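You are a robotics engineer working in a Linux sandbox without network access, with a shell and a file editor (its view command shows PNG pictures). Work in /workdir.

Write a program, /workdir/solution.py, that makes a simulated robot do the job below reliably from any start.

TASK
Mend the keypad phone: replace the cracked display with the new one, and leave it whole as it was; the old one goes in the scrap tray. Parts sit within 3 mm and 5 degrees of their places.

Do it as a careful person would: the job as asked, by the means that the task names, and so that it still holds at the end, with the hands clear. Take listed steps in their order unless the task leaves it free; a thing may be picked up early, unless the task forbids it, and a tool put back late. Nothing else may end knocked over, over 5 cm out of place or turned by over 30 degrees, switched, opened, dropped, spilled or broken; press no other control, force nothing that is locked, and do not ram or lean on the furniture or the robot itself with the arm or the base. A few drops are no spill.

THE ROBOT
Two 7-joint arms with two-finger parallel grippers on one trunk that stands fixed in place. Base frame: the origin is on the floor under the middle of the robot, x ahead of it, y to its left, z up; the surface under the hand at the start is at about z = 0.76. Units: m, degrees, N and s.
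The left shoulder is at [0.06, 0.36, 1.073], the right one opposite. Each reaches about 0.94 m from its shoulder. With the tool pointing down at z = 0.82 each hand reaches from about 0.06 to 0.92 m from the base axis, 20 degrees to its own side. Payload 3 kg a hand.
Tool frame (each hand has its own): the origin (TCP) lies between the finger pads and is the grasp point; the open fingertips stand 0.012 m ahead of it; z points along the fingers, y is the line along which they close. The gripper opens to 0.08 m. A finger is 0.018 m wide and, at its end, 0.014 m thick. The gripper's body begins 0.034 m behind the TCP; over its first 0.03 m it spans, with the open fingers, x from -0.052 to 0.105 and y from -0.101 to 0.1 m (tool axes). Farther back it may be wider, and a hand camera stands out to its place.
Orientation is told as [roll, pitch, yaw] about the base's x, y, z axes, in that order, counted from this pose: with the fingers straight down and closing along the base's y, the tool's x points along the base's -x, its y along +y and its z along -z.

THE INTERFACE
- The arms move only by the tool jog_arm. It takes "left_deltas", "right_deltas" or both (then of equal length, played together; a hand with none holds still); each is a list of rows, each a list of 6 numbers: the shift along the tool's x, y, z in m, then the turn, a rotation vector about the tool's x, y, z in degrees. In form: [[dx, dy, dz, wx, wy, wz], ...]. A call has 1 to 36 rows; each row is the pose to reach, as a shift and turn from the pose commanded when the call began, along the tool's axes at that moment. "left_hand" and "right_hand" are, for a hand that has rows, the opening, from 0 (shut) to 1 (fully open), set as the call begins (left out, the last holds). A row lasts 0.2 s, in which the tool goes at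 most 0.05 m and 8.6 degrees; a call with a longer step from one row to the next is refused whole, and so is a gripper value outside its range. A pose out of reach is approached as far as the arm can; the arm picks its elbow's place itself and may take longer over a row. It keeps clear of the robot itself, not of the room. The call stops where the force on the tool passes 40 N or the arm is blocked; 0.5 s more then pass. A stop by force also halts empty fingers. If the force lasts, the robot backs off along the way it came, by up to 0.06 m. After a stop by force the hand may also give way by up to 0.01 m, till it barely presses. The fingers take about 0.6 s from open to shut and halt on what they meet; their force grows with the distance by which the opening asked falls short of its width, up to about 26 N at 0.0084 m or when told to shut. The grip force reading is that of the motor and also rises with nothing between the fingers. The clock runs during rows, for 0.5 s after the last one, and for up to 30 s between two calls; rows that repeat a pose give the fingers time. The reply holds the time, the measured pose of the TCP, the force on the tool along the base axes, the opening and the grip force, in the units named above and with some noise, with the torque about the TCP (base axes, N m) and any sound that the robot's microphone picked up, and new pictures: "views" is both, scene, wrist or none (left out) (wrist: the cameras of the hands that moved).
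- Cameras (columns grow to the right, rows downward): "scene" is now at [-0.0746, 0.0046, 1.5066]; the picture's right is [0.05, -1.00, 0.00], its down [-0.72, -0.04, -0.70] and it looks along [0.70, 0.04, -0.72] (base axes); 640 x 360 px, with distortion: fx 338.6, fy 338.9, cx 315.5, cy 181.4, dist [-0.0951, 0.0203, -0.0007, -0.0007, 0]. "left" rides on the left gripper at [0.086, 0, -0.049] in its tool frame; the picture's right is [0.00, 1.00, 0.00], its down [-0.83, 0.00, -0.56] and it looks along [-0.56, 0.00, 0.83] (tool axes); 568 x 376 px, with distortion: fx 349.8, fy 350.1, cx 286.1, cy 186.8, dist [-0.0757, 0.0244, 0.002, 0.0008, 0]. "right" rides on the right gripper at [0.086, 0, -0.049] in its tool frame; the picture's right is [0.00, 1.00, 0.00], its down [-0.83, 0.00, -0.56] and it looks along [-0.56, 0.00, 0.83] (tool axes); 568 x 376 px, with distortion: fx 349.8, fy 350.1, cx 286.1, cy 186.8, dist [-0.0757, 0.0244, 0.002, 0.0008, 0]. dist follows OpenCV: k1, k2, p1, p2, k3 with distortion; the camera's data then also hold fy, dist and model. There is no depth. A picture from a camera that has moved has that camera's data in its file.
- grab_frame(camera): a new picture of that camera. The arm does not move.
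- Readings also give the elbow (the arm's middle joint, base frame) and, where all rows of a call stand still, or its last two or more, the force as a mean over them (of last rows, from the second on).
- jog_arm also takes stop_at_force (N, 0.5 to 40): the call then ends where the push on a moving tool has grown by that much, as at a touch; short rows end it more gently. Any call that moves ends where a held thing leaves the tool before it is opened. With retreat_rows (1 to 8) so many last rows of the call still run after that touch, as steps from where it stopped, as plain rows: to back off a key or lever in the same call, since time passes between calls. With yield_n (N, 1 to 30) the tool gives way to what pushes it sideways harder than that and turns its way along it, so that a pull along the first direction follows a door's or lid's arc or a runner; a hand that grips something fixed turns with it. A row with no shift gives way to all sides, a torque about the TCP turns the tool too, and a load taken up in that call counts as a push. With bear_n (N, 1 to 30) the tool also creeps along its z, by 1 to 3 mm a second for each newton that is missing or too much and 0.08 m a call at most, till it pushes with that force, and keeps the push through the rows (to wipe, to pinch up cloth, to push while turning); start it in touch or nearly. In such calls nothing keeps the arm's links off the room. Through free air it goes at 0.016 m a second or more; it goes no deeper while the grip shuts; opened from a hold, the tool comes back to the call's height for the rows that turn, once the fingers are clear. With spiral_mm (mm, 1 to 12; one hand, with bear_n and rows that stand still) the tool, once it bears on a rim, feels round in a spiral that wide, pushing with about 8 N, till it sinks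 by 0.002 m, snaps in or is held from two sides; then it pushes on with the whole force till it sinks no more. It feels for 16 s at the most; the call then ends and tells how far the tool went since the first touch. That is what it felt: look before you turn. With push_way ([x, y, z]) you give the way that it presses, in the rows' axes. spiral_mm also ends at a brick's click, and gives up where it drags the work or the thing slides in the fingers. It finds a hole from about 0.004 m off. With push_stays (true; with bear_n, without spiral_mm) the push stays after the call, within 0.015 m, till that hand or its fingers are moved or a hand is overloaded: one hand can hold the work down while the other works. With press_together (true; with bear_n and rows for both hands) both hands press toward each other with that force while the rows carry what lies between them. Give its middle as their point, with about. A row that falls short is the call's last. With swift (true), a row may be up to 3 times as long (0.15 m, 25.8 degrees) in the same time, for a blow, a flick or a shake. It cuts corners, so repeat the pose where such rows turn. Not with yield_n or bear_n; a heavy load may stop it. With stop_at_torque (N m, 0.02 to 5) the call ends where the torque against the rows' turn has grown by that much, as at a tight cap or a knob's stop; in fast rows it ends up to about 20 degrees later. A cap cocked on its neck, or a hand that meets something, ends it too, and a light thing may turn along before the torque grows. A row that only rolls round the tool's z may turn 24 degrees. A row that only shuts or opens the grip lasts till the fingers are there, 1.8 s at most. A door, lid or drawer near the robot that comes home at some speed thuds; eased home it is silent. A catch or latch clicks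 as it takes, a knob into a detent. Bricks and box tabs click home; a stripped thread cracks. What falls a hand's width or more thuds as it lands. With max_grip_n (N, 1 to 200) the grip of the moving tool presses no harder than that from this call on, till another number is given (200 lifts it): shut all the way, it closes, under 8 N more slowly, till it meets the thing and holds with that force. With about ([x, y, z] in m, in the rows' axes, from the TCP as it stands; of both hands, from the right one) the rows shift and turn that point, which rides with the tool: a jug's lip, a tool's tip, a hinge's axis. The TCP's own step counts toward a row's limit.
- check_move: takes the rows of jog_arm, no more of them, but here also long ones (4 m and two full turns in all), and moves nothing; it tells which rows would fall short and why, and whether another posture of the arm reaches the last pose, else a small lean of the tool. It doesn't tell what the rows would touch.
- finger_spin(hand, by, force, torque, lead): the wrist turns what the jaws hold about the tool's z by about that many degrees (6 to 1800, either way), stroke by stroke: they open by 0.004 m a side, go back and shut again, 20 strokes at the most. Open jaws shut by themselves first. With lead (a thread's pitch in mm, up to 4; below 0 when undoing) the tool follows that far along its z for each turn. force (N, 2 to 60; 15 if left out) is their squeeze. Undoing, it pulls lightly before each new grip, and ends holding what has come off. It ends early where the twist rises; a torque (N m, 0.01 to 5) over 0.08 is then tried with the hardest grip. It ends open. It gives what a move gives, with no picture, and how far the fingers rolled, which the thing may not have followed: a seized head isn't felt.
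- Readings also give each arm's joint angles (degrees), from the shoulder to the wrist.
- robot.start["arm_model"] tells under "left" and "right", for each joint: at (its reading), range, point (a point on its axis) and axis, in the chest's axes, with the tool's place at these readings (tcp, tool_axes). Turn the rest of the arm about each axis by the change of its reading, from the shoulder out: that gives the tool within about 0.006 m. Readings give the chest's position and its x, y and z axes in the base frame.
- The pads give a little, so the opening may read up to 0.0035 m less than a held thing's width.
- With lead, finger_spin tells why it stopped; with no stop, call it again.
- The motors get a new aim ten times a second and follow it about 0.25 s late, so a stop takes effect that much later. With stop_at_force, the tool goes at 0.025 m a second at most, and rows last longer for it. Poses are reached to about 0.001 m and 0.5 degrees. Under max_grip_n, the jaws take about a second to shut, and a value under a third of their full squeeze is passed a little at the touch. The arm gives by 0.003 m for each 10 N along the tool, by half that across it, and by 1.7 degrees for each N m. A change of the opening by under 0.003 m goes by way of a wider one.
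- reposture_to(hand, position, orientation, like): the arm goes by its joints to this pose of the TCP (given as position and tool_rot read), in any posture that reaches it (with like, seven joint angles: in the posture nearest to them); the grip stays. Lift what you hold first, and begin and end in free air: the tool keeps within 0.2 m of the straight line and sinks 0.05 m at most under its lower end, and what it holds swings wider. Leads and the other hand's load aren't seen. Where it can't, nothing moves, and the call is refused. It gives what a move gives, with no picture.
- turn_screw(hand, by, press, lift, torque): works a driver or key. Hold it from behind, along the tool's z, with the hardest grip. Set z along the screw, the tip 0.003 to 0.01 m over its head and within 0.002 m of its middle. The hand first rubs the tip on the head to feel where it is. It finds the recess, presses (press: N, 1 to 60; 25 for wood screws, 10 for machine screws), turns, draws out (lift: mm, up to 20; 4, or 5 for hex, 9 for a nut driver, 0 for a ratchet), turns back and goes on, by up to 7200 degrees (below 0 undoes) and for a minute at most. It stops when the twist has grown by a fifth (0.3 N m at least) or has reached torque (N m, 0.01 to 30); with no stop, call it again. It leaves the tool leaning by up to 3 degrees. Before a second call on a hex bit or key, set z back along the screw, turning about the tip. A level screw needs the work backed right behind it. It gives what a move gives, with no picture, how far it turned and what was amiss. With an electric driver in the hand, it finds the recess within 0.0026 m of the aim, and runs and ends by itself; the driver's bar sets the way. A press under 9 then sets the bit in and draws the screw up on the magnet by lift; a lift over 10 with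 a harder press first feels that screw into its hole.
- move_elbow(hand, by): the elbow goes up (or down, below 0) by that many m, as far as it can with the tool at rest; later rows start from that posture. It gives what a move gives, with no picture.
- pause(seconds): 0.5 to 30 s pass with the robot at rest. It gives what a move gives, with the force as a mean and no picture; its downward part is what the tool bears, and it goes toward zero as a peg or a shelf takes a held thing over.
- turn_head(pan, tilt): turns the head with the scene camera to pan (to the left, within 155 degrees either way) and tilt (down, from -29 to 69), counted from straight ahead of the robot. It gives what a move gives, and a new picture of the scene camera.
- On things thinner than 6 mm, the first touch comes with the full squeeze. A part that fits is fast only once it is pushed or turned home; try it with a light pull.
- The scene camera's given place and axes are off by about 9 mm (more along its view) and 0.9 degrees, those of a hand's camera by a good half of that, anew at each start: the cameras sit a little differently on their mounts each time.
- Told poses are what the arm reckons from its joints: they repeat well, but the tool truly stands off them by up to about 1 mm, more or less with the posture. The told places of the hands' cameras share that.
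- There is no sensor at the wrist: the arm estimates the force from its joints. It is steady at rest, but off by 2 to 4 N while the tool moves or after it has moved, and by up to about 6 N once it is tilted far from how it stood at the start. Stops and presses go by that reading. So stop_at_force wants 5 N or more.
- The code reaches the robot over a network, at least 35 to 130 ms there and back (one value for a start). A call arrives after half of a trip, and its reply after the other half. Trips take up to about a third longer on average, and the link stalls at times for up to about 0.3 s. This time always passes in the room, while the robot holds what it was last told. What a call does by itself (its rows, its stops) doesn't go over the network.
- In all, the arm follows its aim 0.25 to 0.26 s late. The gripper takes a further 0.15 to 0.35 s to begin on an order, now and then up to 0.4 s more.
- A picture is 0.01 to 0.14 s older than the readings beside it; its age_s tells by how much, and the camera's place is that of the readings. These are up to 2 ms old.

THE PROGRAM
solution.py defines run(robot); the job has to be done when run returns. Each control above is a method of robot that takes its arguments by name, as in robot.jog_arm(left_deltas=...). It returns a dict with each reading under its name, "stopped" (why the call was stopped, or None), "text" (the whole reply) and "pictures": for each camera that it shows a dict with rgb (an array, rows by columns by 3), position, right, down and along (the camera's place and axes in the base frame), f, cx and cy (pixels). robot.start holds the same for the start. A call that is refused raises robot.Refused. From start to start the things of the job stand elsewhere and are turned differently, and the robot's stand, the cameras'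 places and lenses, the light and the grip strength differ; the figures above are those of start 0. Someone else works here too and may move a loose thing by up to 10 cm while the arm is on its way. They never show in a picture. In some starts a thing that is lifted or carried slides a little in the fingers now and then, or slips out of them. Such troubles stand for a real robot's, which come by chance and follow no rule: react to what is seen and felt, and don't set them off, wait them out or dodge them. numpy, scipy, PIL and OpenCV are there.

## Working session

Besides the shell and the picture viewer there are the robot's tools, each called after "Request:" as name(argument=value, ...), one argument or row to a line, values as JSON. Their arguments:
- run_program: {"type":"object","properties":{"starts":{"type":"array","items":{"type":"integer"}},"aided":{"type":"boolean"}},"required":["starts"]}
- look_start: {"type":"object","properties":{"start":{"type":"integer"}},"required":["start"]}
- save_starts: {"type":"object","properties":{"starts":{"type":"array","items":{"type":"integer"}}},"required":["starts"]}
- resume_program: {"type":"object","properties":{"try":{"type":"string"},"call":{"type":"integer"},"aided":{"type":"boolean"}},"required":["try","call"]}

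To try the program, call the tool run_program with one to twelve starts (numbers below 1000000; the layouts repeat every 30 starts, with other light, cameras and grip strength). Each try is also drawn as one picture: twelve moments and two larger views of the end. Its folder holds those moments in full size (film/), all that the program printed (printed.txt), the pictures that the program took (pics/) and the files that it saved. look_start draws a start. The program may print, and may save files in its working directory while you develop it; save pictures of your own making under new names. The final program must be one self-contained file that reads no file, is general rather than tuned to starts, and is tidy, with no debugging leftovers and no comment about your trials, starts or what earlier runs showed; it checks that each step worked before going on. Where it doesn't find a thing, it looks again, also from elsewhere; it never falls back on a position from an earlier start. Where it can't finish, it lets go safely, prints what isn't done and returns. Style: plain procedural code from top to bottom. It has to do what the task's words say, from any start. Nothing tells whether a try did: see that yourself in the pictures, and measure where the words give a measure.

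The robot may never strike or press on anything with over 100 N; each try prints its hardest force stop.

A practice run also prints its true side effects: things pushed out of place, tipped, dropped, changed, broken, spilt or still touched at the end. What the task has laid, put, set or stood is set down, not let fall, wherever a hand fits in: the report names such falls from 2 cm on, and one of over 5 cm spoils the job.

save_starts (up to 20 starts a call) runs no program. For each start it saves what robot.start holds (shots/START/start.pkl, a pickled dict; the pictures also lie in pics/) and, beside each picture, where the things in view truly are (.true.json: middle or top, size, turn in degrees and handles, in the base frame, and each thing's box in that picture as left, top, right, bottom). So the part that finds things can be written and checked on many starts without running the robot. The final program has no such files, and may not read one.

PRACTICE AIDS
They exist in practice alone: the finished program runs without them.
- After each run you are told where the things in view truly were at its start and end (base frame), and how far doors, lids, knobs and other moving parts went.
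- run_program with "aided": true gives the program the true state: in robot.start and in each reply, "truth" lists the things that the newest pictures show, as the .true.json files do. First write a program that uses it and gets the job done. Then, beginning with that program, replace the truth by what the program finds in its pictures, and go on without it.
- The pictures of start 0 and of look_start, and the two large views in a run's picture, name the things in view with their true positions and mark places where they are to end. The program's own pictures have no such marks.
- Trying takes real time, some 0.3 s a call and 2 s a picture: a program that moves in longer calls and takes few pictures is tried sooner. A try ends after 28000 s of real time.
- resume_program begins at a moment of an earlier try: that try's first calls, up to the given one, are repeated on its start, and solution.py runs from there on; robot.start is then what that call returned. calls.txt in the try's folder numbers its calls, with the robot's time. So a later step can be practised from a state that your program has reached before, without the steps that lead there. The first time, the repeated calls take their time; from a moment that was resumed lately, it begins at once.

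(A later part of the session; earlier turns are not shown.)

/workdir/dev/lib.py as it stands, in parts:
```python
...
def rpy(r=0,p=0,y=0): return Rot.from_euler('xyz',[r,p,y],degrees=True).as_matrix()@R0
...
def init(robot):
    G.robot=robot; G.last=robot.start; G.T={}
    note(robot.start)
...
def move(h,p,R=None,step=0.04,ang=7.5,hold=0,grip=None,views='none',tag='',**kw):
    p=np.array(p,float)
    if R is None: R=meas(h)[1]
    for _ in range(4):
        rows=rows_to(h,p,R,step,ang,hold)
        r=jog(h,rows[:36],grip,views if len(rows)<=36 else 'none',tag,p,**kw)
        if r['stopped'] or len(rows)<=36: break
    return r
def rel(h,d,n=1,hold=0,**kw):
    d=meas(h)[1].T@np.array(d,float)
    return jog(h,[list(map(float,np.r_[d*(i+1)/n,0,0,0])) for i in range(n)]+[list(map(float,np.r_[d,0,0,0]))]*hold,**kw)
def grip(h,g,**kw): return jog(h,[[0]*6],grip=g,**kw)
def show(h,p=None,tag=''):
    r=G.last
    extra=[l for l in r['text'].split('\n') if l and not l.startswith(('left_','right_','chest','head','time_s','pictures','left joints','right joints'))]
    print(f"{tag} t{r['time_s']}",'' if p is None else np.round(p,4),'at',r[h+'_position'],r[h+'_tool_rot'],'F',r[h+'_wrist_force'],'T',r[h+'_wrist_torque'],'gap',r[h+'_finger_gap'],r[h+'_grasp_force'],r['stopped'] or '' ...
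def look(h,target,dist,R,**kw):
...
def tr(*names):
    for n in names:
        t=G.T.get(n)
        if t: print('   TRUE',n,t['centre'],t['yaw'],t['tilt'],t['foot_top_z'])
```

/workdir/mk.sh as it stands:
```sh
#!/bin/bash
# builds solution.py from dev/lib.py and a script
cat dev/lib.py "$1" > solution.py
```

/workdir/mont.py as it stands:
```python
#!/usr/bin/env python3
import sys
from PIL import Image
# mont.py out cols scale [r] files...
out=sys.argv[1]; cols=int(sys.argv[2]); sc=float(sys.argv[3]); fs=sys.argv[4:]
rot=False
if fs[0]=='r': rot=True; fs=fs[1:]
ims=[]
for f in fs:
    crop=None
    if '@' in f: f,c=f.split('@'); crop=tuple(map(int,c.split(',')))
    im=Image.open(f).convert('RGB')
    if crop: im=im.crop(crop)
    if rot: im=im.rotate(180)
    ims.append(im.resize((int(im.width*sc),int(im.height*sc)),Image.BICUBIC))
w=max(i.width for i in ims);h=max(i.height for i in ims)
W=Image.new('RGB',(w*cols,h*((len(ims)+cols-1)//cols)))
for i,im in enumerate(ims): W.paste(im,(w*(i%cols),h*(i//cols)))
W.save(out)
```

```bash
cd /workdir; sed -e 's/stopped in row.*/STOP/' -e 's/T \[[^]]*\]//' runs/006_start0/printed.txt | cut -c1-150; ls runs/006_start0/pics/*.png | tr '\n' ' ' | sed 's/runs.006_start0.pics.//g'
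```

```text
 t2.0 [ 0.45 -0.35  1.05] at [0.4504, -0.3495, 1.049] [0.2, -0.1, 0.1] F [-0.2, -0.1, -1.1]  gap 0.08 0.1  
===== plain bumper
 t4.7 [0.628 0.145 0.85 ] at [0.6279, 0.1448, 0.8504] [0.0, 0.1, 0.0] F [-1.4, -0.5, -0.4]  gap 0.071 0.0  
 t7.6 [0.628 0.145 0.802] at [0.6281, 0.1454, 0.8021] [0.0, 0.1, 0.0] F [-0.6, -0.5, -1.7]  gap 0.071 0.1  
 t8.5 [0.628 0.145 0.802] at [0.6277, 0.144, 0.8022] [0.1, -0.4, -0.1] F [-1.8, 0.0, -1.0]  gap 0.071 0.0  
 t10.2  at [0.6279, 0.1452, 0.8022] [0.1, -0.4, -0.1] F [-0.5, 0.7, -0.6]  gap 0.0586 26.0  
 t11.3  at [0.6279, 0.1452, 0.8022] [0.1, -0.4, -0.1] F [0.3, 0.5, -2.8]  gap 0.0586 25.6  
 t12.5  at [0.6282, 0.145, 0.8048] [0.1, -0.4, -0.1] F [-0.9, -0.2, -1.6]  gap 0.0586 26.4  ['heard: pop']
 t13.6  at [0.6279, 0.145, 0.8059] [0.1, -0.4, -0.1] F [-2.1, -1.6, -0.9]  gap 0.0586 26.5  
 t14.8  at [0.6279, 0.1452, 0.8074] [0.1, -0.4, -0.1] F [-1.5, -0.4, -2.0]  gap 0.0586 25.7  
 t16.7 [0.628 0.145 0.85 ] at [0.628, 0.1449, 0.8504] [0.1, 0.1, -0.1] F [-1.8, 0.1, 0.6]  gap 0.0586 26.1  
   TRUE plain bumper [0.628, 0.145, 0.842] -90.0 0 [0.833, 0.851]
   TRUE phone chassis [0.69, 0.145, 0.786] -90.0 0 [0.78, 0.792]
 t18.0 [0.52  0.145 0.85 ] at [0.5201, 0.1446, 0.8506] [-0.1, 0.2, 0.0] F [-1.6, -0.7, 1.3]  gap 0.0586 25.7  
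 t19.5 [0.52  0.145 0.782] at [0.5204, 0.1445, 0.7812] [0.0, -0.1, 0.0] F [0.1, 1.1, -0.3]  gap 0.0586 26.0  
 t21.0 [0.52  0.145 0.773] at [0.5205, 0.1441, 0.7772] [0.0, -0.1, 0.0] F [-0.5, -1.4, -1.1]  gap 0.0586 25.4 STOP
 t22.1  at [0.5203, 0.1445, 0.7771] [0.0, -0.1, 0.0] F [-1.1, -1.0, 0.7]  gap 0.0706 0.1  
 t23.7 [0.52  0.145 0.83 ] at [0.5201, 0.145, 0.8305] [0.0, -0.1, 0.0] F [-3.2, -2.6, -1.7]  gap 0.0706 0.0  
   TRUE plain bumper [0.52, 0.145, 0.768] -90.0 0 [0.76, 0.777]
===== torch bumper
 t25.8 [0.751 0.145 0.85 ] at [0.7504, 0.1467, 0.849] [0.0, -0.1, 0.0] F [-2.3, -1.3, 0.5]  gap 0.0706 0.2  
 t28.7 [0.751 0.145 0.802] at [0.7512, 0.145, 0.8024] [0.0, 0.4, 0.0] F [-2.4, -1.1, -0.5]  gap 0.0706 0.1  
 t29.6 [0.751 0.145 0.802] at [0.7507, 0.1449, 0.8015] [0.0, -0.1, 0.0] F [-0.9, -0.1, -0.7]  gap 0.0706 0.1  
 t31.2  at [0.7508, 0.1446, 0.8016] [0.1, -0.1, 0.0] F [-2.2, 0.8, -0.2]  gap 0.0588 26.4  ['heard: pop']
 t32.4  at [0.7506, 0.1445, 0.8028] [0.1, -0.1, 0.0] F [-3.9, 0.7, -0.1]  gap 0.0588 26.1  
 t33.5  at [0.7509, 0.1445, 0.8044] [0.1, -0.1, 0.0] F [-1.9, 1.0, 0.1]  gap 0.0588 26.1  
 t34.7  at [0.7507, 0.1448, 0.8057] [0.1, -0.1, 0.0] F [-1.7, -0.6, -1.0]  gap 0.0588 25.4  
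 t35.8  at [0.7507, 0.1447, 0.8078] [0.1, -0.1, 0.0] F [-2.3, -0.7, 0.9]  gap 0.0588 26.1  
 t37.8 [0.751 0.145 0.85 ] at [0.7516, 0.1444, 0.8494] [0.1, -0.1, 0.0] F [-2.5, 0.7, -1.0]  gap 0.0588 25.1  
   TRUE torch bumper [0.751, 0.144, 0.843] -90.0 0 [0.833, 0.853]
   TRUE phone chassis [0.69, 0.145, 0.786] -90.0 0 [0.78, 0.792]
 t40.3 [0.55  0.235 0.85 ] at [0.5501, 0.2338, 0.8499] [-0.2, 0.0, 0.1] F [0.5, 0.8, -0.8]  gap 0.0588 26.0  
 t42.5 [0.55  0.235 0.782] at [0.5497, 0.2361, 0.7817] [-0.3, 0.0, 0.1] F [-2.1, -0.2, -0.4]  gap 0.0588 25.9  
 t44.2 [0.55  0.235 0.773] at [0.5498, 0.2351, 0.7766] [0.2, 0.1, 0.1] F [-1.9, 1.1, 0.6]  gap 0.0588 26.1 STOP
 t45.3  at [0.5498, 0.2351, 0.7766] [0.3, 0.1, 0.1] F [-2.1, 1.0, 1.0]  gap 0.0708 0.1  
 t46.9 [0.55  0.235 0.83 ] at [0.5493, 0.2356, 0.8292] [-0.3, -0.2, 0.1] F [-0.6, -0.2, 0.8]  gap 0.0708 0.1  
   TRUE torch bumper [0.55, 0.235, 0.77] -90.0 0 [0.76, 0.779]
===== front shell
 t48.8 [0.69  0.145 0.85 ] at [0.6898, 0.144, 0.85] [0.1, 0.3, -0.2] F [-1.9, -0.1, 0.5]  gap 0.0656 0.0  
 t51.7 [0.69   0.145  0.8025] at [0.6903, 0.1452, 0.8025] [0.1, -0.2, -0.2] F [-1.5, 1.3, 1.1]  gap 0.0656 0.0  
 t52.6 [0.69   0.145  0.8025] at [0.6903, 0.1452, 0.8025] [0.1, 0.3, 0.3] F [-3.2, 0.7, 0.0]  gap 0.0656 0.1  
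 t54.6  at [0.6904, 0.145, 0.8025] [0.1, 0.3, 0.3] F [-3.0, 0.4, -0.3]  gap 0.0534 25.5  
 t55.8  at [0.6904, 0.145, 0.8025] [0.1, 0.3, 0.3] F [-1.2, 0.0, -2.6]  gap 0.0534 26.0  
 t56.9  at [0.6902, 0.1449, 0.8057] [0.1, 0.3, 0.3] F [-0.6, -1.0, 0.2]  gap 0.0534 26.1  ['heard: pop']
 t58.1  at [0.6903, 0.145, 0.8068] [0.1, 0.3, 0.3] F [-1.4, -0.9, -1.0]  gap 0.0534 25.6  
 t59.2  at [0.6903, 0.1451, 0.8086] [0.1, 0.3, 0.3] F [-1.6, -0.7, -1.3]  gap 0.0534 25.5  
 t61.2 [0.69  0.145 0.85 ] at [0.6892, 0.1451, 0.85] [-0.2, -0.1, -0.1] F [-2.9, -0.5, -1.1]  gap 0.0534 26.0  
   TRUE front shell [0.689, 0.145, 0.842] -90.0 1 [0.836, 0.848]
   TRUE phone chassis [0.69, 0.145, 0.786] -90.0 0 [0.78, 0.792]
 t62.9 [0.58  0.325 0.85 ] at [0.58, 0.325, 0.8498] [-0.3, -0.2, -0.1] F [-1.2, -0.8, -0.4]  gap 0.0534 25.8  
 t64.5 [0.58   0.325  0.7785] at [0.5804, 0.3255, 0.7784] [0.3, -0.1, -0.1] F [-1.8, 0.1, -1.3]  gap 0.0534 25.9  
 t65.9 [0.58   0.325  0.7695] at [0.5801, 0.3253, 0.7738] [0.3, 0.0, -0.1] F [-3.3, 0.0, 2.1]  gap 0.0534 25.8 STOP
 t67.4  at [0.5801, 0.3252, 0.7738] [0.3, 0.0, 0.4] F [-2.5, 0.9, -0.4]  gap 0.0664 0.0  
 t68.9 [0.58  0.325 0.83 ] at [0.58, 0.3251, 0.83] [-0.2, 0.0, -0.1] F [-0.7, 0.1, -1.0]  gap 0.0664 0.1  
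   TRUE front shell [0.58, 0.325, 0.765] -90.0 0 [0.76, 0.77]
===== keypad
 t70.9 [0.66  0.145 0.85 ] at [0.66, 0.1451, 0.8502] [0.0, 0.2, -0.1] F [-1.8, 0.3, -0.5]  gap 0.0564 0.1  
 t73.6 [0.66   0.145  0.8048] at [0.66, 0.145, 0.8045] [0.0, 0.2, -0.1] F [0.7, 0.3, 1.9]  gap 0.0564 0.0  
 t74.6 [0.66   0.145  0.8048] at [0.6598, 0.1449, 0.8046] [0.0, -0.3, -0.1] F [-1.7, 0.2, 0.7]  gap 0.0564 0.1  
 t76.2  at [0.6599, 0.145, 0.8045] [0.0, -0.3, -0.1] F [-1.7, 0.2, 0.5]  gap 0.0432 25.9  
 t77.4  at [0.6597, 0.1449, 0.806] [0.0, -0.3, -0.1] F [-1.1, 0.1, 0.3]  gap 0.0432 26.1  
 t78.5  at [0.6598, 0.1449, 0.8075] [0.0, -0.3, -0.1] F [-1.8, 3.1, -0.8]  gap 0.0432 25.8  
 t79.6  at [0.6601, 0.1449, 0.8088] [0.0, -0.3, -0.1] F [-1.8, 1.8, -0.4]  gap 0.0432 25.8  
 t80.8  at [0.6599, 0.1451, 0.8106] [0.0, -0.3, -0.1] F [-2.3, -0.2, -0.2]  gap 0.0432 26.0  
 t82.5 [0.66  0.145 0.85 ] at [0.6595, 0.1452, 0.85] [-0.1, 0.1, 0.4] F [-1.7, 0.9, 0.9]  gap 0.0432 26.1  
   TRUE keypad [0.659, 0.145, 0.841] -90.0 0 [0.836, 0.847]
   TRUE phone chassis [0.69, 0.145, 0.786] -90.0 0 [0.78, 0.792]
 t83.7 [0.63  0.245 0.85 ] at [0.6306, 0.2448, 0.8507] [0.0, -0.1, -0.2] F [-2.6, -1.6, -1.7]  gap 0.0432 25.5  
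 t85.2 [0.63   0.245  0.7788] at [0.6301, 0.2447, 0.778] [0.0, -0.1, -0.2] F [-1.1, 2.5, 0.7]  gap 0.0432 25.6  
 t86.7 [0.63   0.245  0.7698] at [0.6301, 0.245, 0.7741] [0.0, -0.1, -0.2] F [-1.0, 1.8, 1.7]  gap 0.0432 25.8 STOP
 t88.1  at [0.6301, 0.245, 0.7741] [0.0, -0.1, 0.3] F [-2.2, 1.6, 1.2]  gap 0.0562 0.1  
 t89.7 [0.63  0.245 0.83 ] at [0.6299, 0.2448, 0.8294] [0.0, 0.3, -0.2] F [-2.0, 0.8, -1.5]  gap 0.0562 0.0  
   TRUE keypad [0.63, 0.245, 0.765] -90.0 0 [0.76, 0.77]
===== steel bezel
 t91.4 [0.716 0.145 0.85 ] at [0.7164, 0.1448, 0.8505] [0.1, 0.0, -0.1] F [-2.1, 0.5, -0.8]  gap 0.0562 0.0  
 t94.2 [0.716  0.145  0.8048] at [0.7154, 0.1451, 0.8044] [0.1, -0.1, -0.1] F [-1.3, -0.3, 1.7]  gap 0.0562 0.0  
 t95.1 [0.716  0.145  0.8048] at [0.7164, 0.145, 0.8046] [0.1, -0.1, -0.1] F [-2.5, 0.8, 2.3]  gap 0.0562 0.1  
 t96.8  at [0.7167, 0.1454, 0.8053] [0.1, -0.1, 0.4] F [-2.0, 0.1, -0.4]  gap 0.0428 25.9  
 t97.9  at [0.7167, 0.1453, 0.8062] [0.1, -0.1, 0.4] F [-1.3, 0.3, -0.5]  gap 0.0428 26.2  
 t99.1  at [0.7167, 0.1454, 0.8083] [0.1, -0.1, 0.4] F [-2.3, 2.5, -0.2]  gap 0.0428 26.3  
 t100.2  at [0.7164, 0.1455, 0.8097] [0.1, -0.1, 0.4] F [-2.9, 2.1, -0.9]  gap 0.0428 26.1  
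 t101.3  at [0.7166, 0.1454, 0.811] [0.1, -0.1, 0.4] F [-0.3, -1.6, -1.0]  gap 0.0428 25.5  
 t103.1 [0.716 0.145 0.85 ] at [0.7159, 0.145, 0.8503] [0.0, 0.3, -0.1] F [-1.4, 0.3, 0.2]  gap 0.0428 26.0  
   TRUE steel bezel [0.711, 0.145, 0.84] -91.0 0 [0.838, 0.843]
   TRUE phone chassis [0.69, 0.145, 0.786] -90.0 0 [0.78, 0.792]
 t104.2 [0.72  0.245 0.85 ] at [0.72, 0.2445, 0.8496] [-0.4, -0.3, -0.2] F [-3.2, -0.7, -0.4]  gap 0.0428 26.0  
 t105.8 [0.72   0.245  0.7778] at [0.72, 0.2457, 0.7775] [0.2, 0.0, 0.3] F [-0.8, 2.0, -0.7]  gap 0.0428 25.8  
 t107.4 [0.72   0.245  0.7688] at [0.7202, 0.2456, 0.7725] [0.2, 0.1, -0.2] F [-2.2, 2.4, 0.1]  gap 0.0428 25.9 STOP
 t108.5  at [0.7202, 0.2456, 0.7724] [0.2, 0.1, -0.2] F [-2.1, 2.4, 0.1]  gap 0.056 0.1  
 t110.1 [0.72  0.245 0.83 ] at [0.7198, 0.2447, 0.8301] [-0.3, 0.0, 0.3] F [-1.5, 2.0, -0.7]  gap 0.056 0.0  
   TRUE steel bezel [0.715, 0.245, 0.762] -91.0 0 [0.76, 0.764]
===== cracked display
 t111.6 [0.716 0.145 0.85 ] at [0.7155, 0.1452, 0.8493] [0.1, 0.0, -0.1] F [-3.4, 1.1, 0.6]  gap 0.052 0.1  
 t114.3 [0.716  0.145  0.8048] at [0.7162, 0.1453, 0.8049] [0.1, 0.0, -0.1] F [-2.1, -2.0, 2.1]  gap 0.052 0.1  
 t115.3 [0.716  0.145  0.8048] at [0.7161, 0.1444, 0.805] [0.1, 0.0, -0.1] F [-1.7, 1.0, -0.1]  gap 0.052 0.0  
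 t116.9  at [0.7161, 0.1446, 0.8048] [0.1, 0.0, -0.1] F [-2.3, 1.8, -0.1]  gap 0.0388 26.1  
 t118.1  at [0.7164, 0.1447, 0.8062] [0.1, 0.0, -0.1] F [-3.1, 0.1, -0.3]  gap 0.0388 25.8  
 t119.2  at [0.7163, 0.1447, 0.8075] [0.1, 0.0, -0.1] F [-4.0, -0.3, -1.7]  gap 0.0388 25.9  
 t120.4  at [0.7165, 0.1446, 0.8096] [0.1, 0.0, -0.1] F [-1.8, -0.6, -2.1]  gap 0.0388 25.9  
 t121.5  at [0.7163, 0.1446, 0.8105] [0.1, 0.0, -0.1] F [-0.8, 0.3, -2.4]  gap 0.0388 25.8  
 t123.2 [0.716 0.145 0.85 ] at [0.7155, 0.1448, 0.85] [0.1, 0.0, -0.1] F [-0.1, -0.6, 0.0]  gap 0.0388 25.9  
   TRUE cracked display [0.715, 0.145, 0.839] -90.0 0 [0.836, 0.841]
   TRUE phone chassis [0.69, 0.145, 0.786] -90.0 0 [0.78, 0.792]
 t125.5 [0.55  0.415 0.85 ] at [0.549, 0.4149, 0.8493] [-0.1, 0.1, 0.3] F [-1.2, -0.2, -2.4]  gap 0.0388 26.6  
 t127.0 [0.55   0.415  0.7788] at [0.5504, 0.415, 0.7791] [-0.3, 0.1, -0.2] F [-3.1, 0.7, -0.9]  gap 0.0388 25.9  
 t128.6 [0.55   0.415  0.7698] at [0.5508, 0.4146, 0.7744] [0.1, -0.2, -0.2] F [-4.1, 0.3, -0.9]  gap 0.0388 25.8 STOP
 t130.2  at [0.5507, 0.4147, 0.7743] [0.1, -0.2, -0.2] F [-3.3, 0.5, -0.5]  gap 0.052 0.0  
 t131.8 [0.55  0.415 0.83 ] at [0.5495, 0.4148, 0.8299] [0.1, 0.1, 0.3] F [-3.1, 1.2, -0.1]  gap 0.052 0.0  
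   TRUE cracked display [0.55, 0.415, 0.763] -90.0 0 [0.76, 0.765]
 t134.3 [0.69  0.145 0.85 ] at [0.69, 0.1449, 0.8506] [-0.2, -0.2, 0.0] F [-1.6, 0.2, -1.7]  gap 0.08 0.1  
 t135.7 [0.74  0.145 0.83 ] at [0.7393, 0.1455, 0.8297] [-0.1, 0.1, 0.0] F [-1.9, 0.6, -1.4]  gap 0.08 0.0  
 t139.2 [0.71   0.1378 0.8566] at [0.7105, 0.1376, 0.8569] [0.2, 0.3, -89.9] F [-3.7, -0.3, -0.4]  gap 0.08 0.1  
000_left.png 000_right.png 000_scene.png 002_left.png 005_left.png 006_left.png 012_left.png 017_left.png 018_left.png 019_left.png 022_left.png 023_left.png 029_left.png 035_left.png 036_left.png 037_left.png 040_left.png 041_left.png 047_left.png 052_left.png 053_left.png 055_left.png 057_left.png 059_left.png 065_left.png 070_left.png 071_left.png 072_left.png 075_left.png 076_left.png 082_left.png 087_left.png 088_left.png 090_left.png 092_left.png 093_left.png 099_left.png 104_left.png 106_left.png 107_left.png 108_left.png 109_left.png 
```

```bash
cd /workdir; P=runs/006_start0/pics; ./mont.py m2.png 3 1.1 r $P/0{02,06,12,17,18,19,23,29,36,37,41,47}_left.png;  ./mont.py m3.png 3 1.1 r $P/0{53,55,59,65,71,72,76,82,88,90,93,99}_left.png
```

```text
(no output)
```

View /workdir/m2.png

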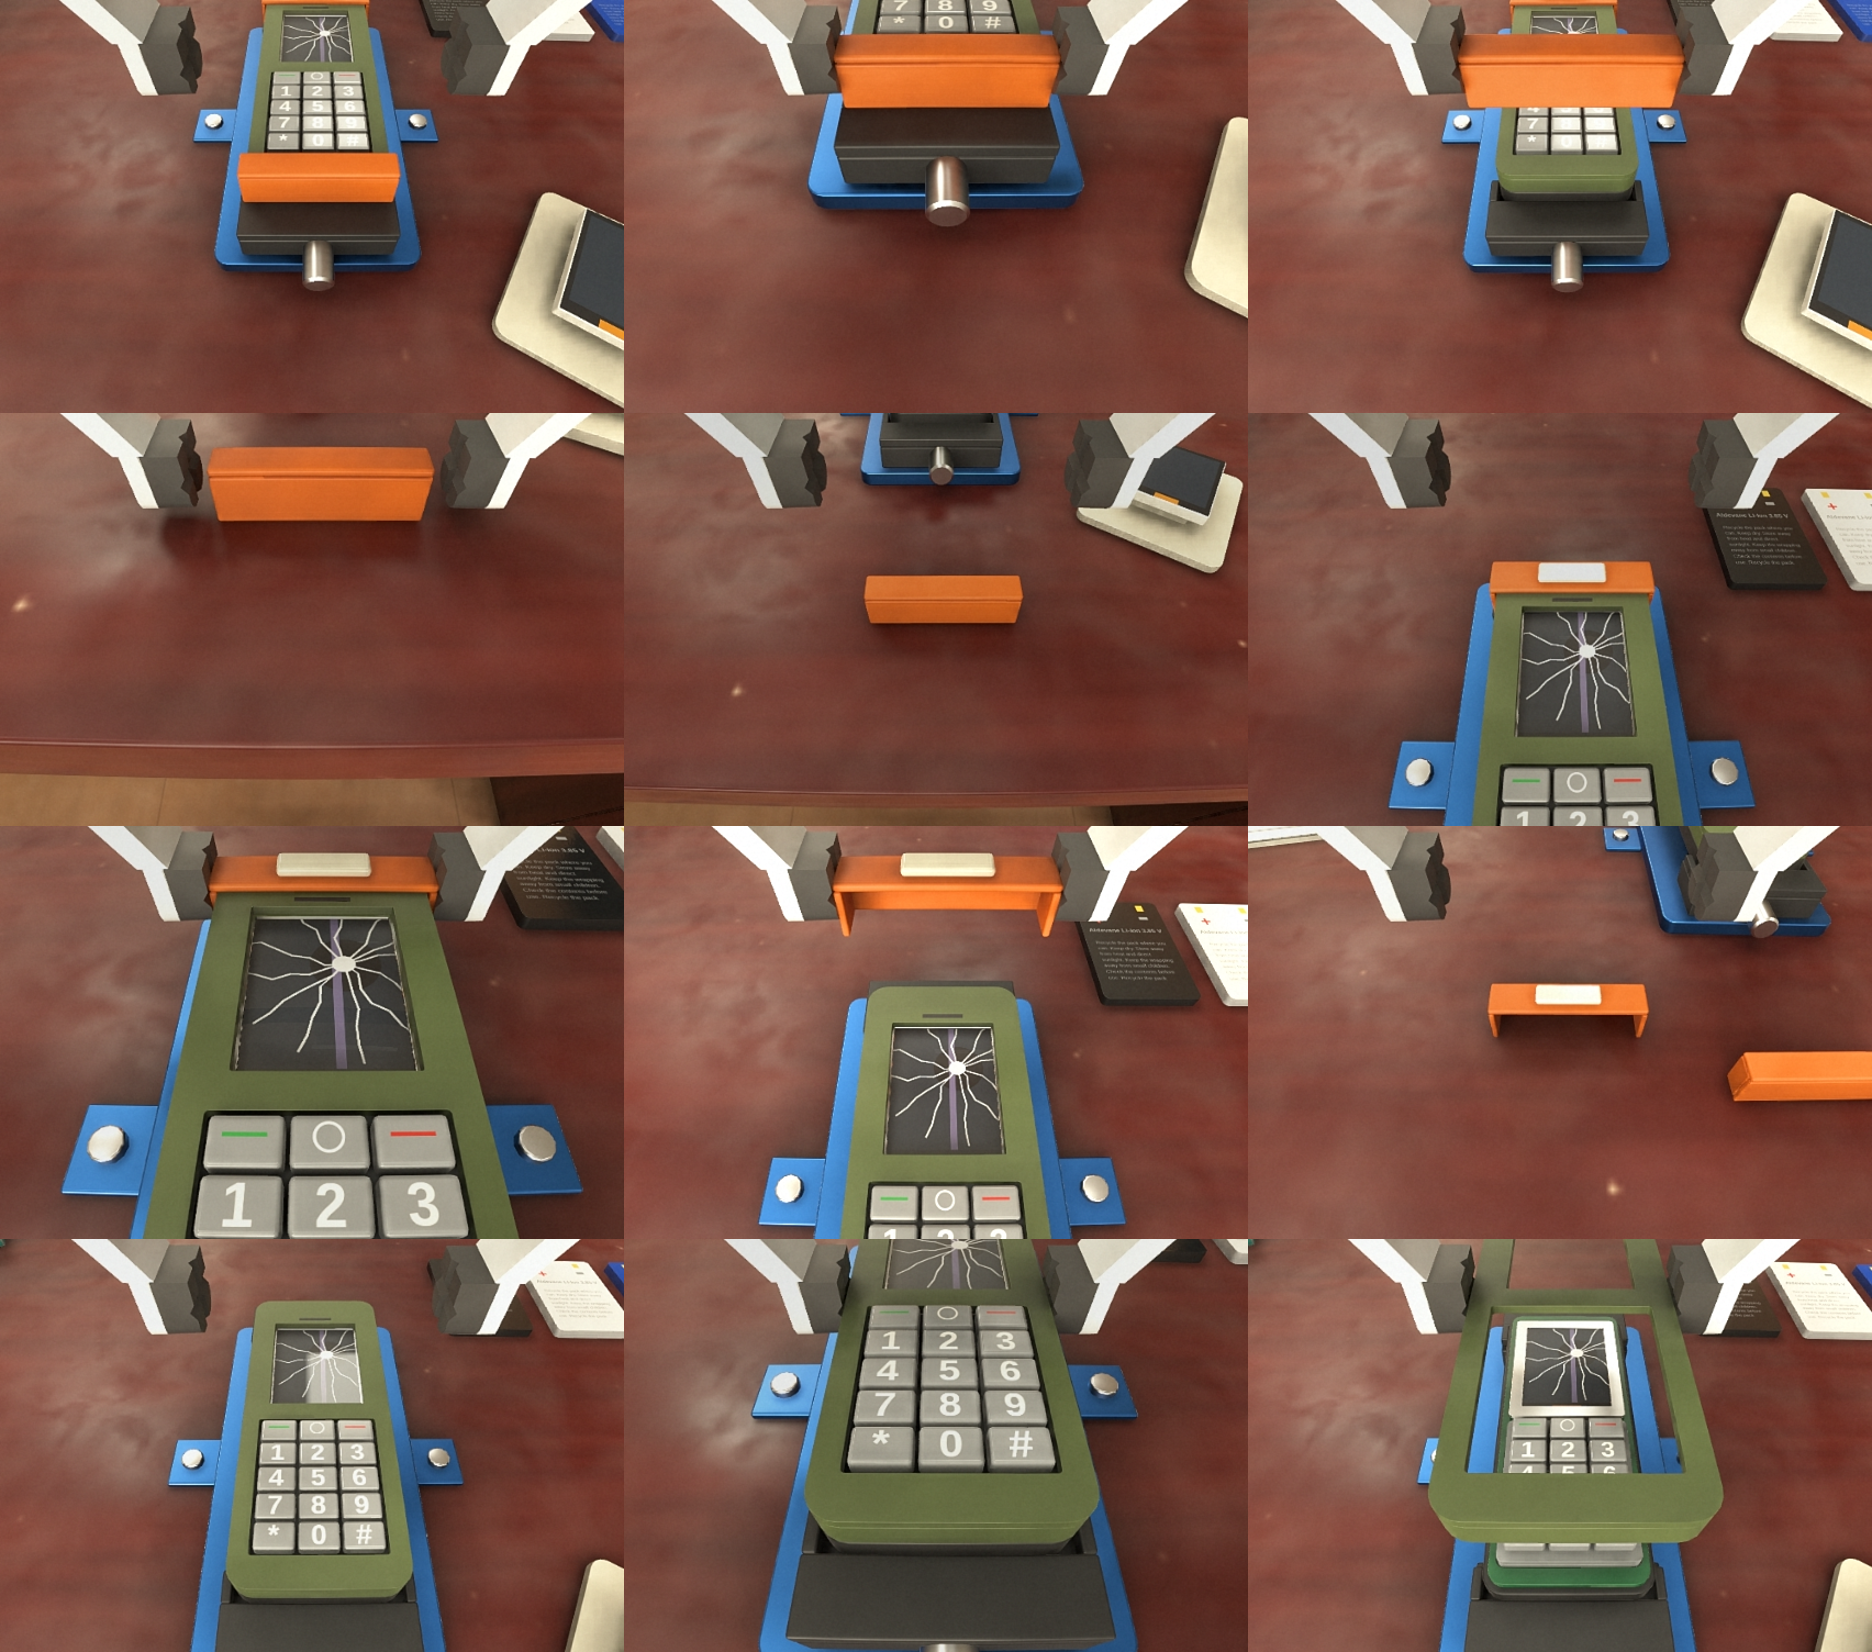

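View /workdir/m3.png

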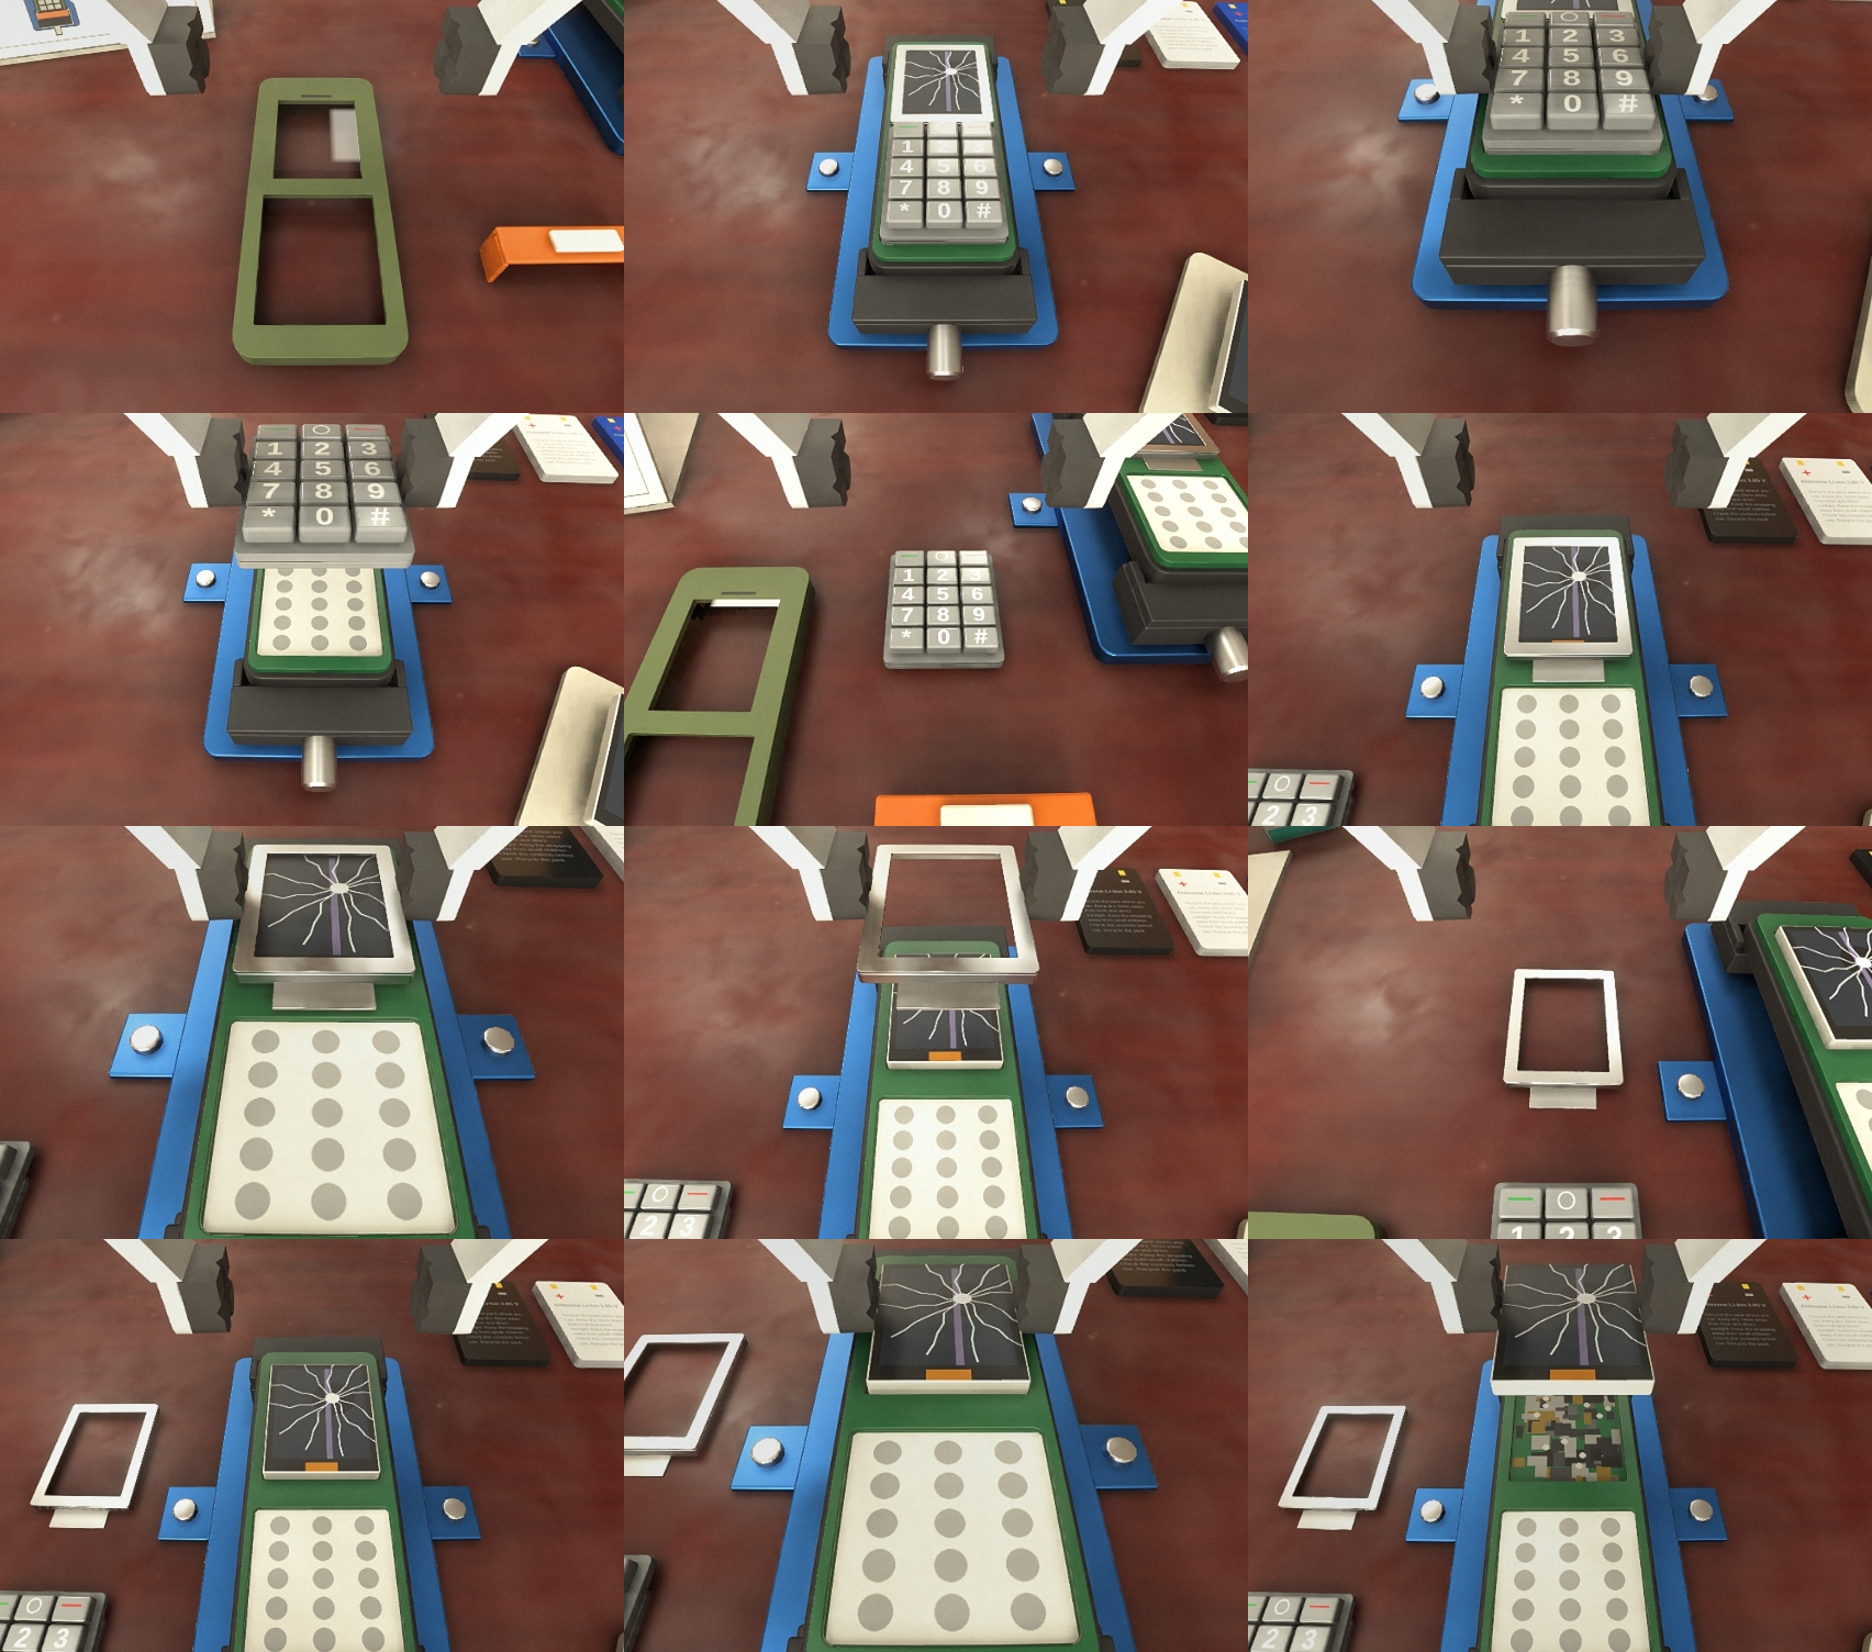

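```bash
cd /workdir; python3 - <<'E'
import re
s=open('dev/lib.py').read()
s=s.replace("""'T',r[h+'_wrist_torque'],""","").replace("r['stopped'] or '',extra or '')","(r['stopped'] or '')[:60],[e for e in extra if not e.startswith('stopped')] or '')")
open('dev/lib.py','w').write(s)
E
cat > dev/e4.py <<'E'
# name, dx in phone, tip height over the foot, foot z in the phone, width, where it lies, yaw
PARTS=[('new display',0.026,0.0018,0.791,0.040,(0.592,0.028,0.773),-33),
('steel bezel',0.026,0.0008,0.792,0.044,(0.72,0.2455,0.76),0),
('keypad',-0.030,0.0018,0.791,0.044,(0.63,0.245,0.76),0),
('front shell',0.0,0.0015,0.789,0.054,(0.58,0.325,0.76),0),
('torch bumper',0.061,0.005,0.785,0.059,(0.55,0.235,0.76),0),
('plain bumper',-0.062,0.005,0.785,0.059,(0.52,0.145,0.76),0)]
def run(robot):
    init(robot); h='left'
    px,py=0.69,0.145
    move(h,[px-0.05,py,0.87],rpy())
    for name,dx,tip,foot,w,(ox,oy,oz),yaw in PARTS:
        print('=====',name)
        g=(w+0.012)/0.08
        R=rpy(0,0,yaw)
        move(h,[ox,oy,0.84],R,hold=2,grip=g)
        move(h,[ox,oy,oz+tip+0.012],R,step=0.015,hold=2,stop_at_force=8)
        grip(h,0,views='wrist')
        move(h,[ox,oy,0.84],R,step=0.01,hold=1)
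        R=rpy()
        move(h,[px+dx,py,0.84],R,hold=1)
        z=foot+tip+0.012
        move(h,[px+dx,py,z+0.012],R,step=0.01,hold=2,views='wrist')
        tr(name)
        move(h,[px+dx,py,z-0.004],R,step=0.002,hold=2,stop_at_force=5,views='wrist')
        tr(name)
        for i in range(4):
            rel(h,[0,0,-0.001],hold=2)
        rel(h,[0,0,0.003],hold=2,views='wrist')
        tr(name)
        grip(h,g)
        move(h,[px+dx,py,0.84],R,step=0.02,hold=2,views='wrist')
        tr(name)
E
./mk.sh dev/e4.py
```

```text
(no output)
```

Request:
resume_program(
  try="runs/006_start0",
  call=88,
  aided=true,
)

```text
start 0: the program ran to its end; ended at 280 s after 85 calls; force stops 0; side effects: none; picture: runs/007_start0/film.png
truly, at the start (base frame, m): new display middle [0.592, 0.028, 0.776], turned -123.0 degrees; steel bezel middle [0.712, 0.145, 0.794], turned -90.0 degrees; keypad middle [0.66, 0.145, 0.796], turned -90.0 degrees; phone chassis middle [0.69, 0.145, 0.786], turned -90.0 degrees; front shell middle [0.69, 0.145, 0.794], turned -90.0 degrees; torch bumper middle [0.751, 0.145, 0.795], turned -90.0 degrees; plain bumper middle [0.628, 0.145, 0.794], turned -90.0 degrees; cracked display middle [0.716, 0.145, 0.793], turned -90.0 degrees; scrap top [0.578, -0.143, 0.764], turned -77.0 degrees; scrap tray middle [0.578, -0.143, 0.77], turned -77.0 degrees; display rest middle [0.592, 0.028, 0.766], turned -123.0 degrees; charging plug middle [0.673, -0.23, 0.763], turned -90.0 degrees; charging cable middle [0.641, -0.313, 0.763]; phone with a flat battery middle [0.8, -0.16, 0.764], turned 90.0 degrees; spare battery middle [0.815, -0.09, 0.763], turned -90.0 degrees; spare battery middle [0.815, -0.025, 0.763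], turned -90.0 degrees
truly, at the end (base frame, m): new display middle [0.715, 0.145, 0.793], turned -90.0 degrees; steel bezel middle [0.712, 0.144, 0.794], turned -90.0 degrees; keypad middle [0.66, 0.145, 0.796], turned -90.0 degrees; front shell middle [0.69, 0.145, 0.794], turned -90.0 degrees; torch bumper middle [0.751, 0.145, 0.795], turned -90.0 degrees; plain bumper middle [0.628, 0.145, 0.794], turned -90.0 degrees; cracked display middle [0.55, 0.415, 0.763], turned -90.0 degrees; scrap top [0.578, -0.143, 0.764], turned -77.0 degrees; display rest middle [0.592, 0.028, 0.766], turned -123.0 degrees; spare battery middle [0.815, 0.04, 0.763], turned -90.0 degrees; spare battery middle [0.815, -0.025, 0.763], turned -90.0 degrees; scrap tray middle [0.578, -0.143, 0.77], turned -77.0 degrees; spare battery middle [0.815, -0.09, 0.763], turned -90.0 degrees; charging cable middle [0.641, -0.313, 0.763]; phone with a flat battery middle [0.8, -0.16, 0.764], turned 90.0 degrees; charging plug middle [0.673, -0.23, 0.763], turned -90.0 degrees
0.0] F [-4.4, 1.3, 3.6] gap 0.0586 26.6  
 t249.9  at [0.7514, 0.1451, 0.8025] [-0.2, 0.2, 0.0] F [-4.2, 1.2, 3.9] gap 0.0586 25.5  
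 t251.0  at [0.7514, 0.1451, 0.8025] [-0.2, 0.2, 0.0] F [-5.1, 1.2, 5.7] gap 0.0586 26.5  
 t252.2  at [0.7514, 0.1451, 0.8025] [-0.2, 0.2, 0.0] F [-6.1, 1.3, 7.5] gap 0.0586 26.2  
 t253.3  at [0.7514, 0.1451, 0.8025] [-0.2, 0.2, 0.0] F [-4.9, 1.0, 4.3] gap 0.0586 26.3  
   TRUE torch bumper [0.751, 0.145, 0.795] -90.0 0 [0.785, 0.805]
 t254.7  at [0.7509, 0.1454, 0.8018] [-0.2, 0.2, 0.5] F [-3.6, 2.2, 0.2] gap 0.0706 0.1  
 t256.1 [0.751 0.145 0.84 ] at [0.751, 0.1453, 0.84] [-0.2, 0.2, 0.0] F [-1.5, -0.7, -0.6] gap 0.0706 0.1  
   TRUE torch bumper [0.751, 0.145, 0.795] -90.0 0 [0.785, 0.805]
===== plain bumper
 t258.2 [0.52  0.145 0.84 ] at [0.5201, 0.1457, 0.8391] [0.1, -0.1, -0.3] F [-3.7, 0.9, 0.6] gap 0.0706 0.0  
 t261.7 [0.52  0.145 0.777] at [0.5201, 0.1454, 0.7769] [0.1, -0.1, 0.1] F [-2.1, 1.3, -2.1] gap 0.0706 0.1  
 t263.3  at [0.5201, 0.1454, 0.777] [0.1, -0.1, 0.1] F [-2.6, 1.2, -1.7] gap 0.0586 26.1  
 t265.5 [0.52  0.145 0.84 ] at [0.52, 0.1449, 0.8406] [0.1, -0.1, 0.1] F [-1.8, 0.3, 0.1] gap 0.0586 26.2  
 t266.8 [0.628 0.145 0.84 ] at [0.6279, 0.1443, 0.8391] [-0.3, -0.1, 0.0] F [-1.9, 0.0, 0.0] gap 0.0586 25.9  
 t268.3 [0.628 0.145 0.814] at [0.6282, 0.1454, 0.8142] [0.3, 0.1, 0.0] F [-2.2, 1.5, -0.1] gap 0.0586 26.0  
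   TRUE plain bumper [0.628, 0.145, 0.806] -90.0 0 [0.797, 0.814]
 t270.8 [0.628 0.145 0.798] at [0.6277, 0.145, 0.8018] [0.0, -0.2, 0.2] F [-2.9, 0.4, -2.0] gap 0.0586 25.5 stopped in row 9 (left hand): the force on the tool changed  ['heard: snap']
   TRUE plain bumper [0.628, 0.145, 0.794] -90.0 0 [0.785, 0.802]
 t271.9  at [0.6277, 0.145, 0.8018] [-0.1, -0.2, 0.2] F [-2.9, 1.1, 0.6] gap 0.0586 26.2  
 t273.0  at [0.6277, 0.145, 0.8017] [-0.1, -0.1, 0.1] F [-3.8, 1.7, 2.8] gap 0.0586 25.9  
 t274.2  at [0.6278, 0.145, 0.8017] [-0.1, 0.2, 0.2] F [-4.6, -0.8, 6.7] gap 0.0586 25.4  
 t275.3  at [0.6278, 0.145, 0.8017] [-0.2, 0.3, 0.2] F [-4.1, -1.6, 9.6] gap 0.0586 26.1  
 t276.5  at [0.6278, 0.145, 0.8017] [-0.1, 0.4, 0.2] F [-0.1, -1.6, 3.5] gap 0.0586 26.1  
   TRUE plain bumper [0.628, 0.145, 0.794] -90.0 0 [0.785, 0.802]
 t278.4  at [0.6278, 0.145, 0.8017] [-0.1, 0.5, 0.4] F [-1.2, 1.5, -0.3] gap 0.0706 0.1  
 t279.8 [0.628 0.145 0.84 ] at [0.6276, 0.1447, 0.8396] [0.0, -0.3, -0.5] F [-1.9, 0.5, -2.3] gap 0.0706 0.0  
   TRUE plain bumper [0.628, 0.145, 0.794] -90.0 0 [0.785, 0.802]
```

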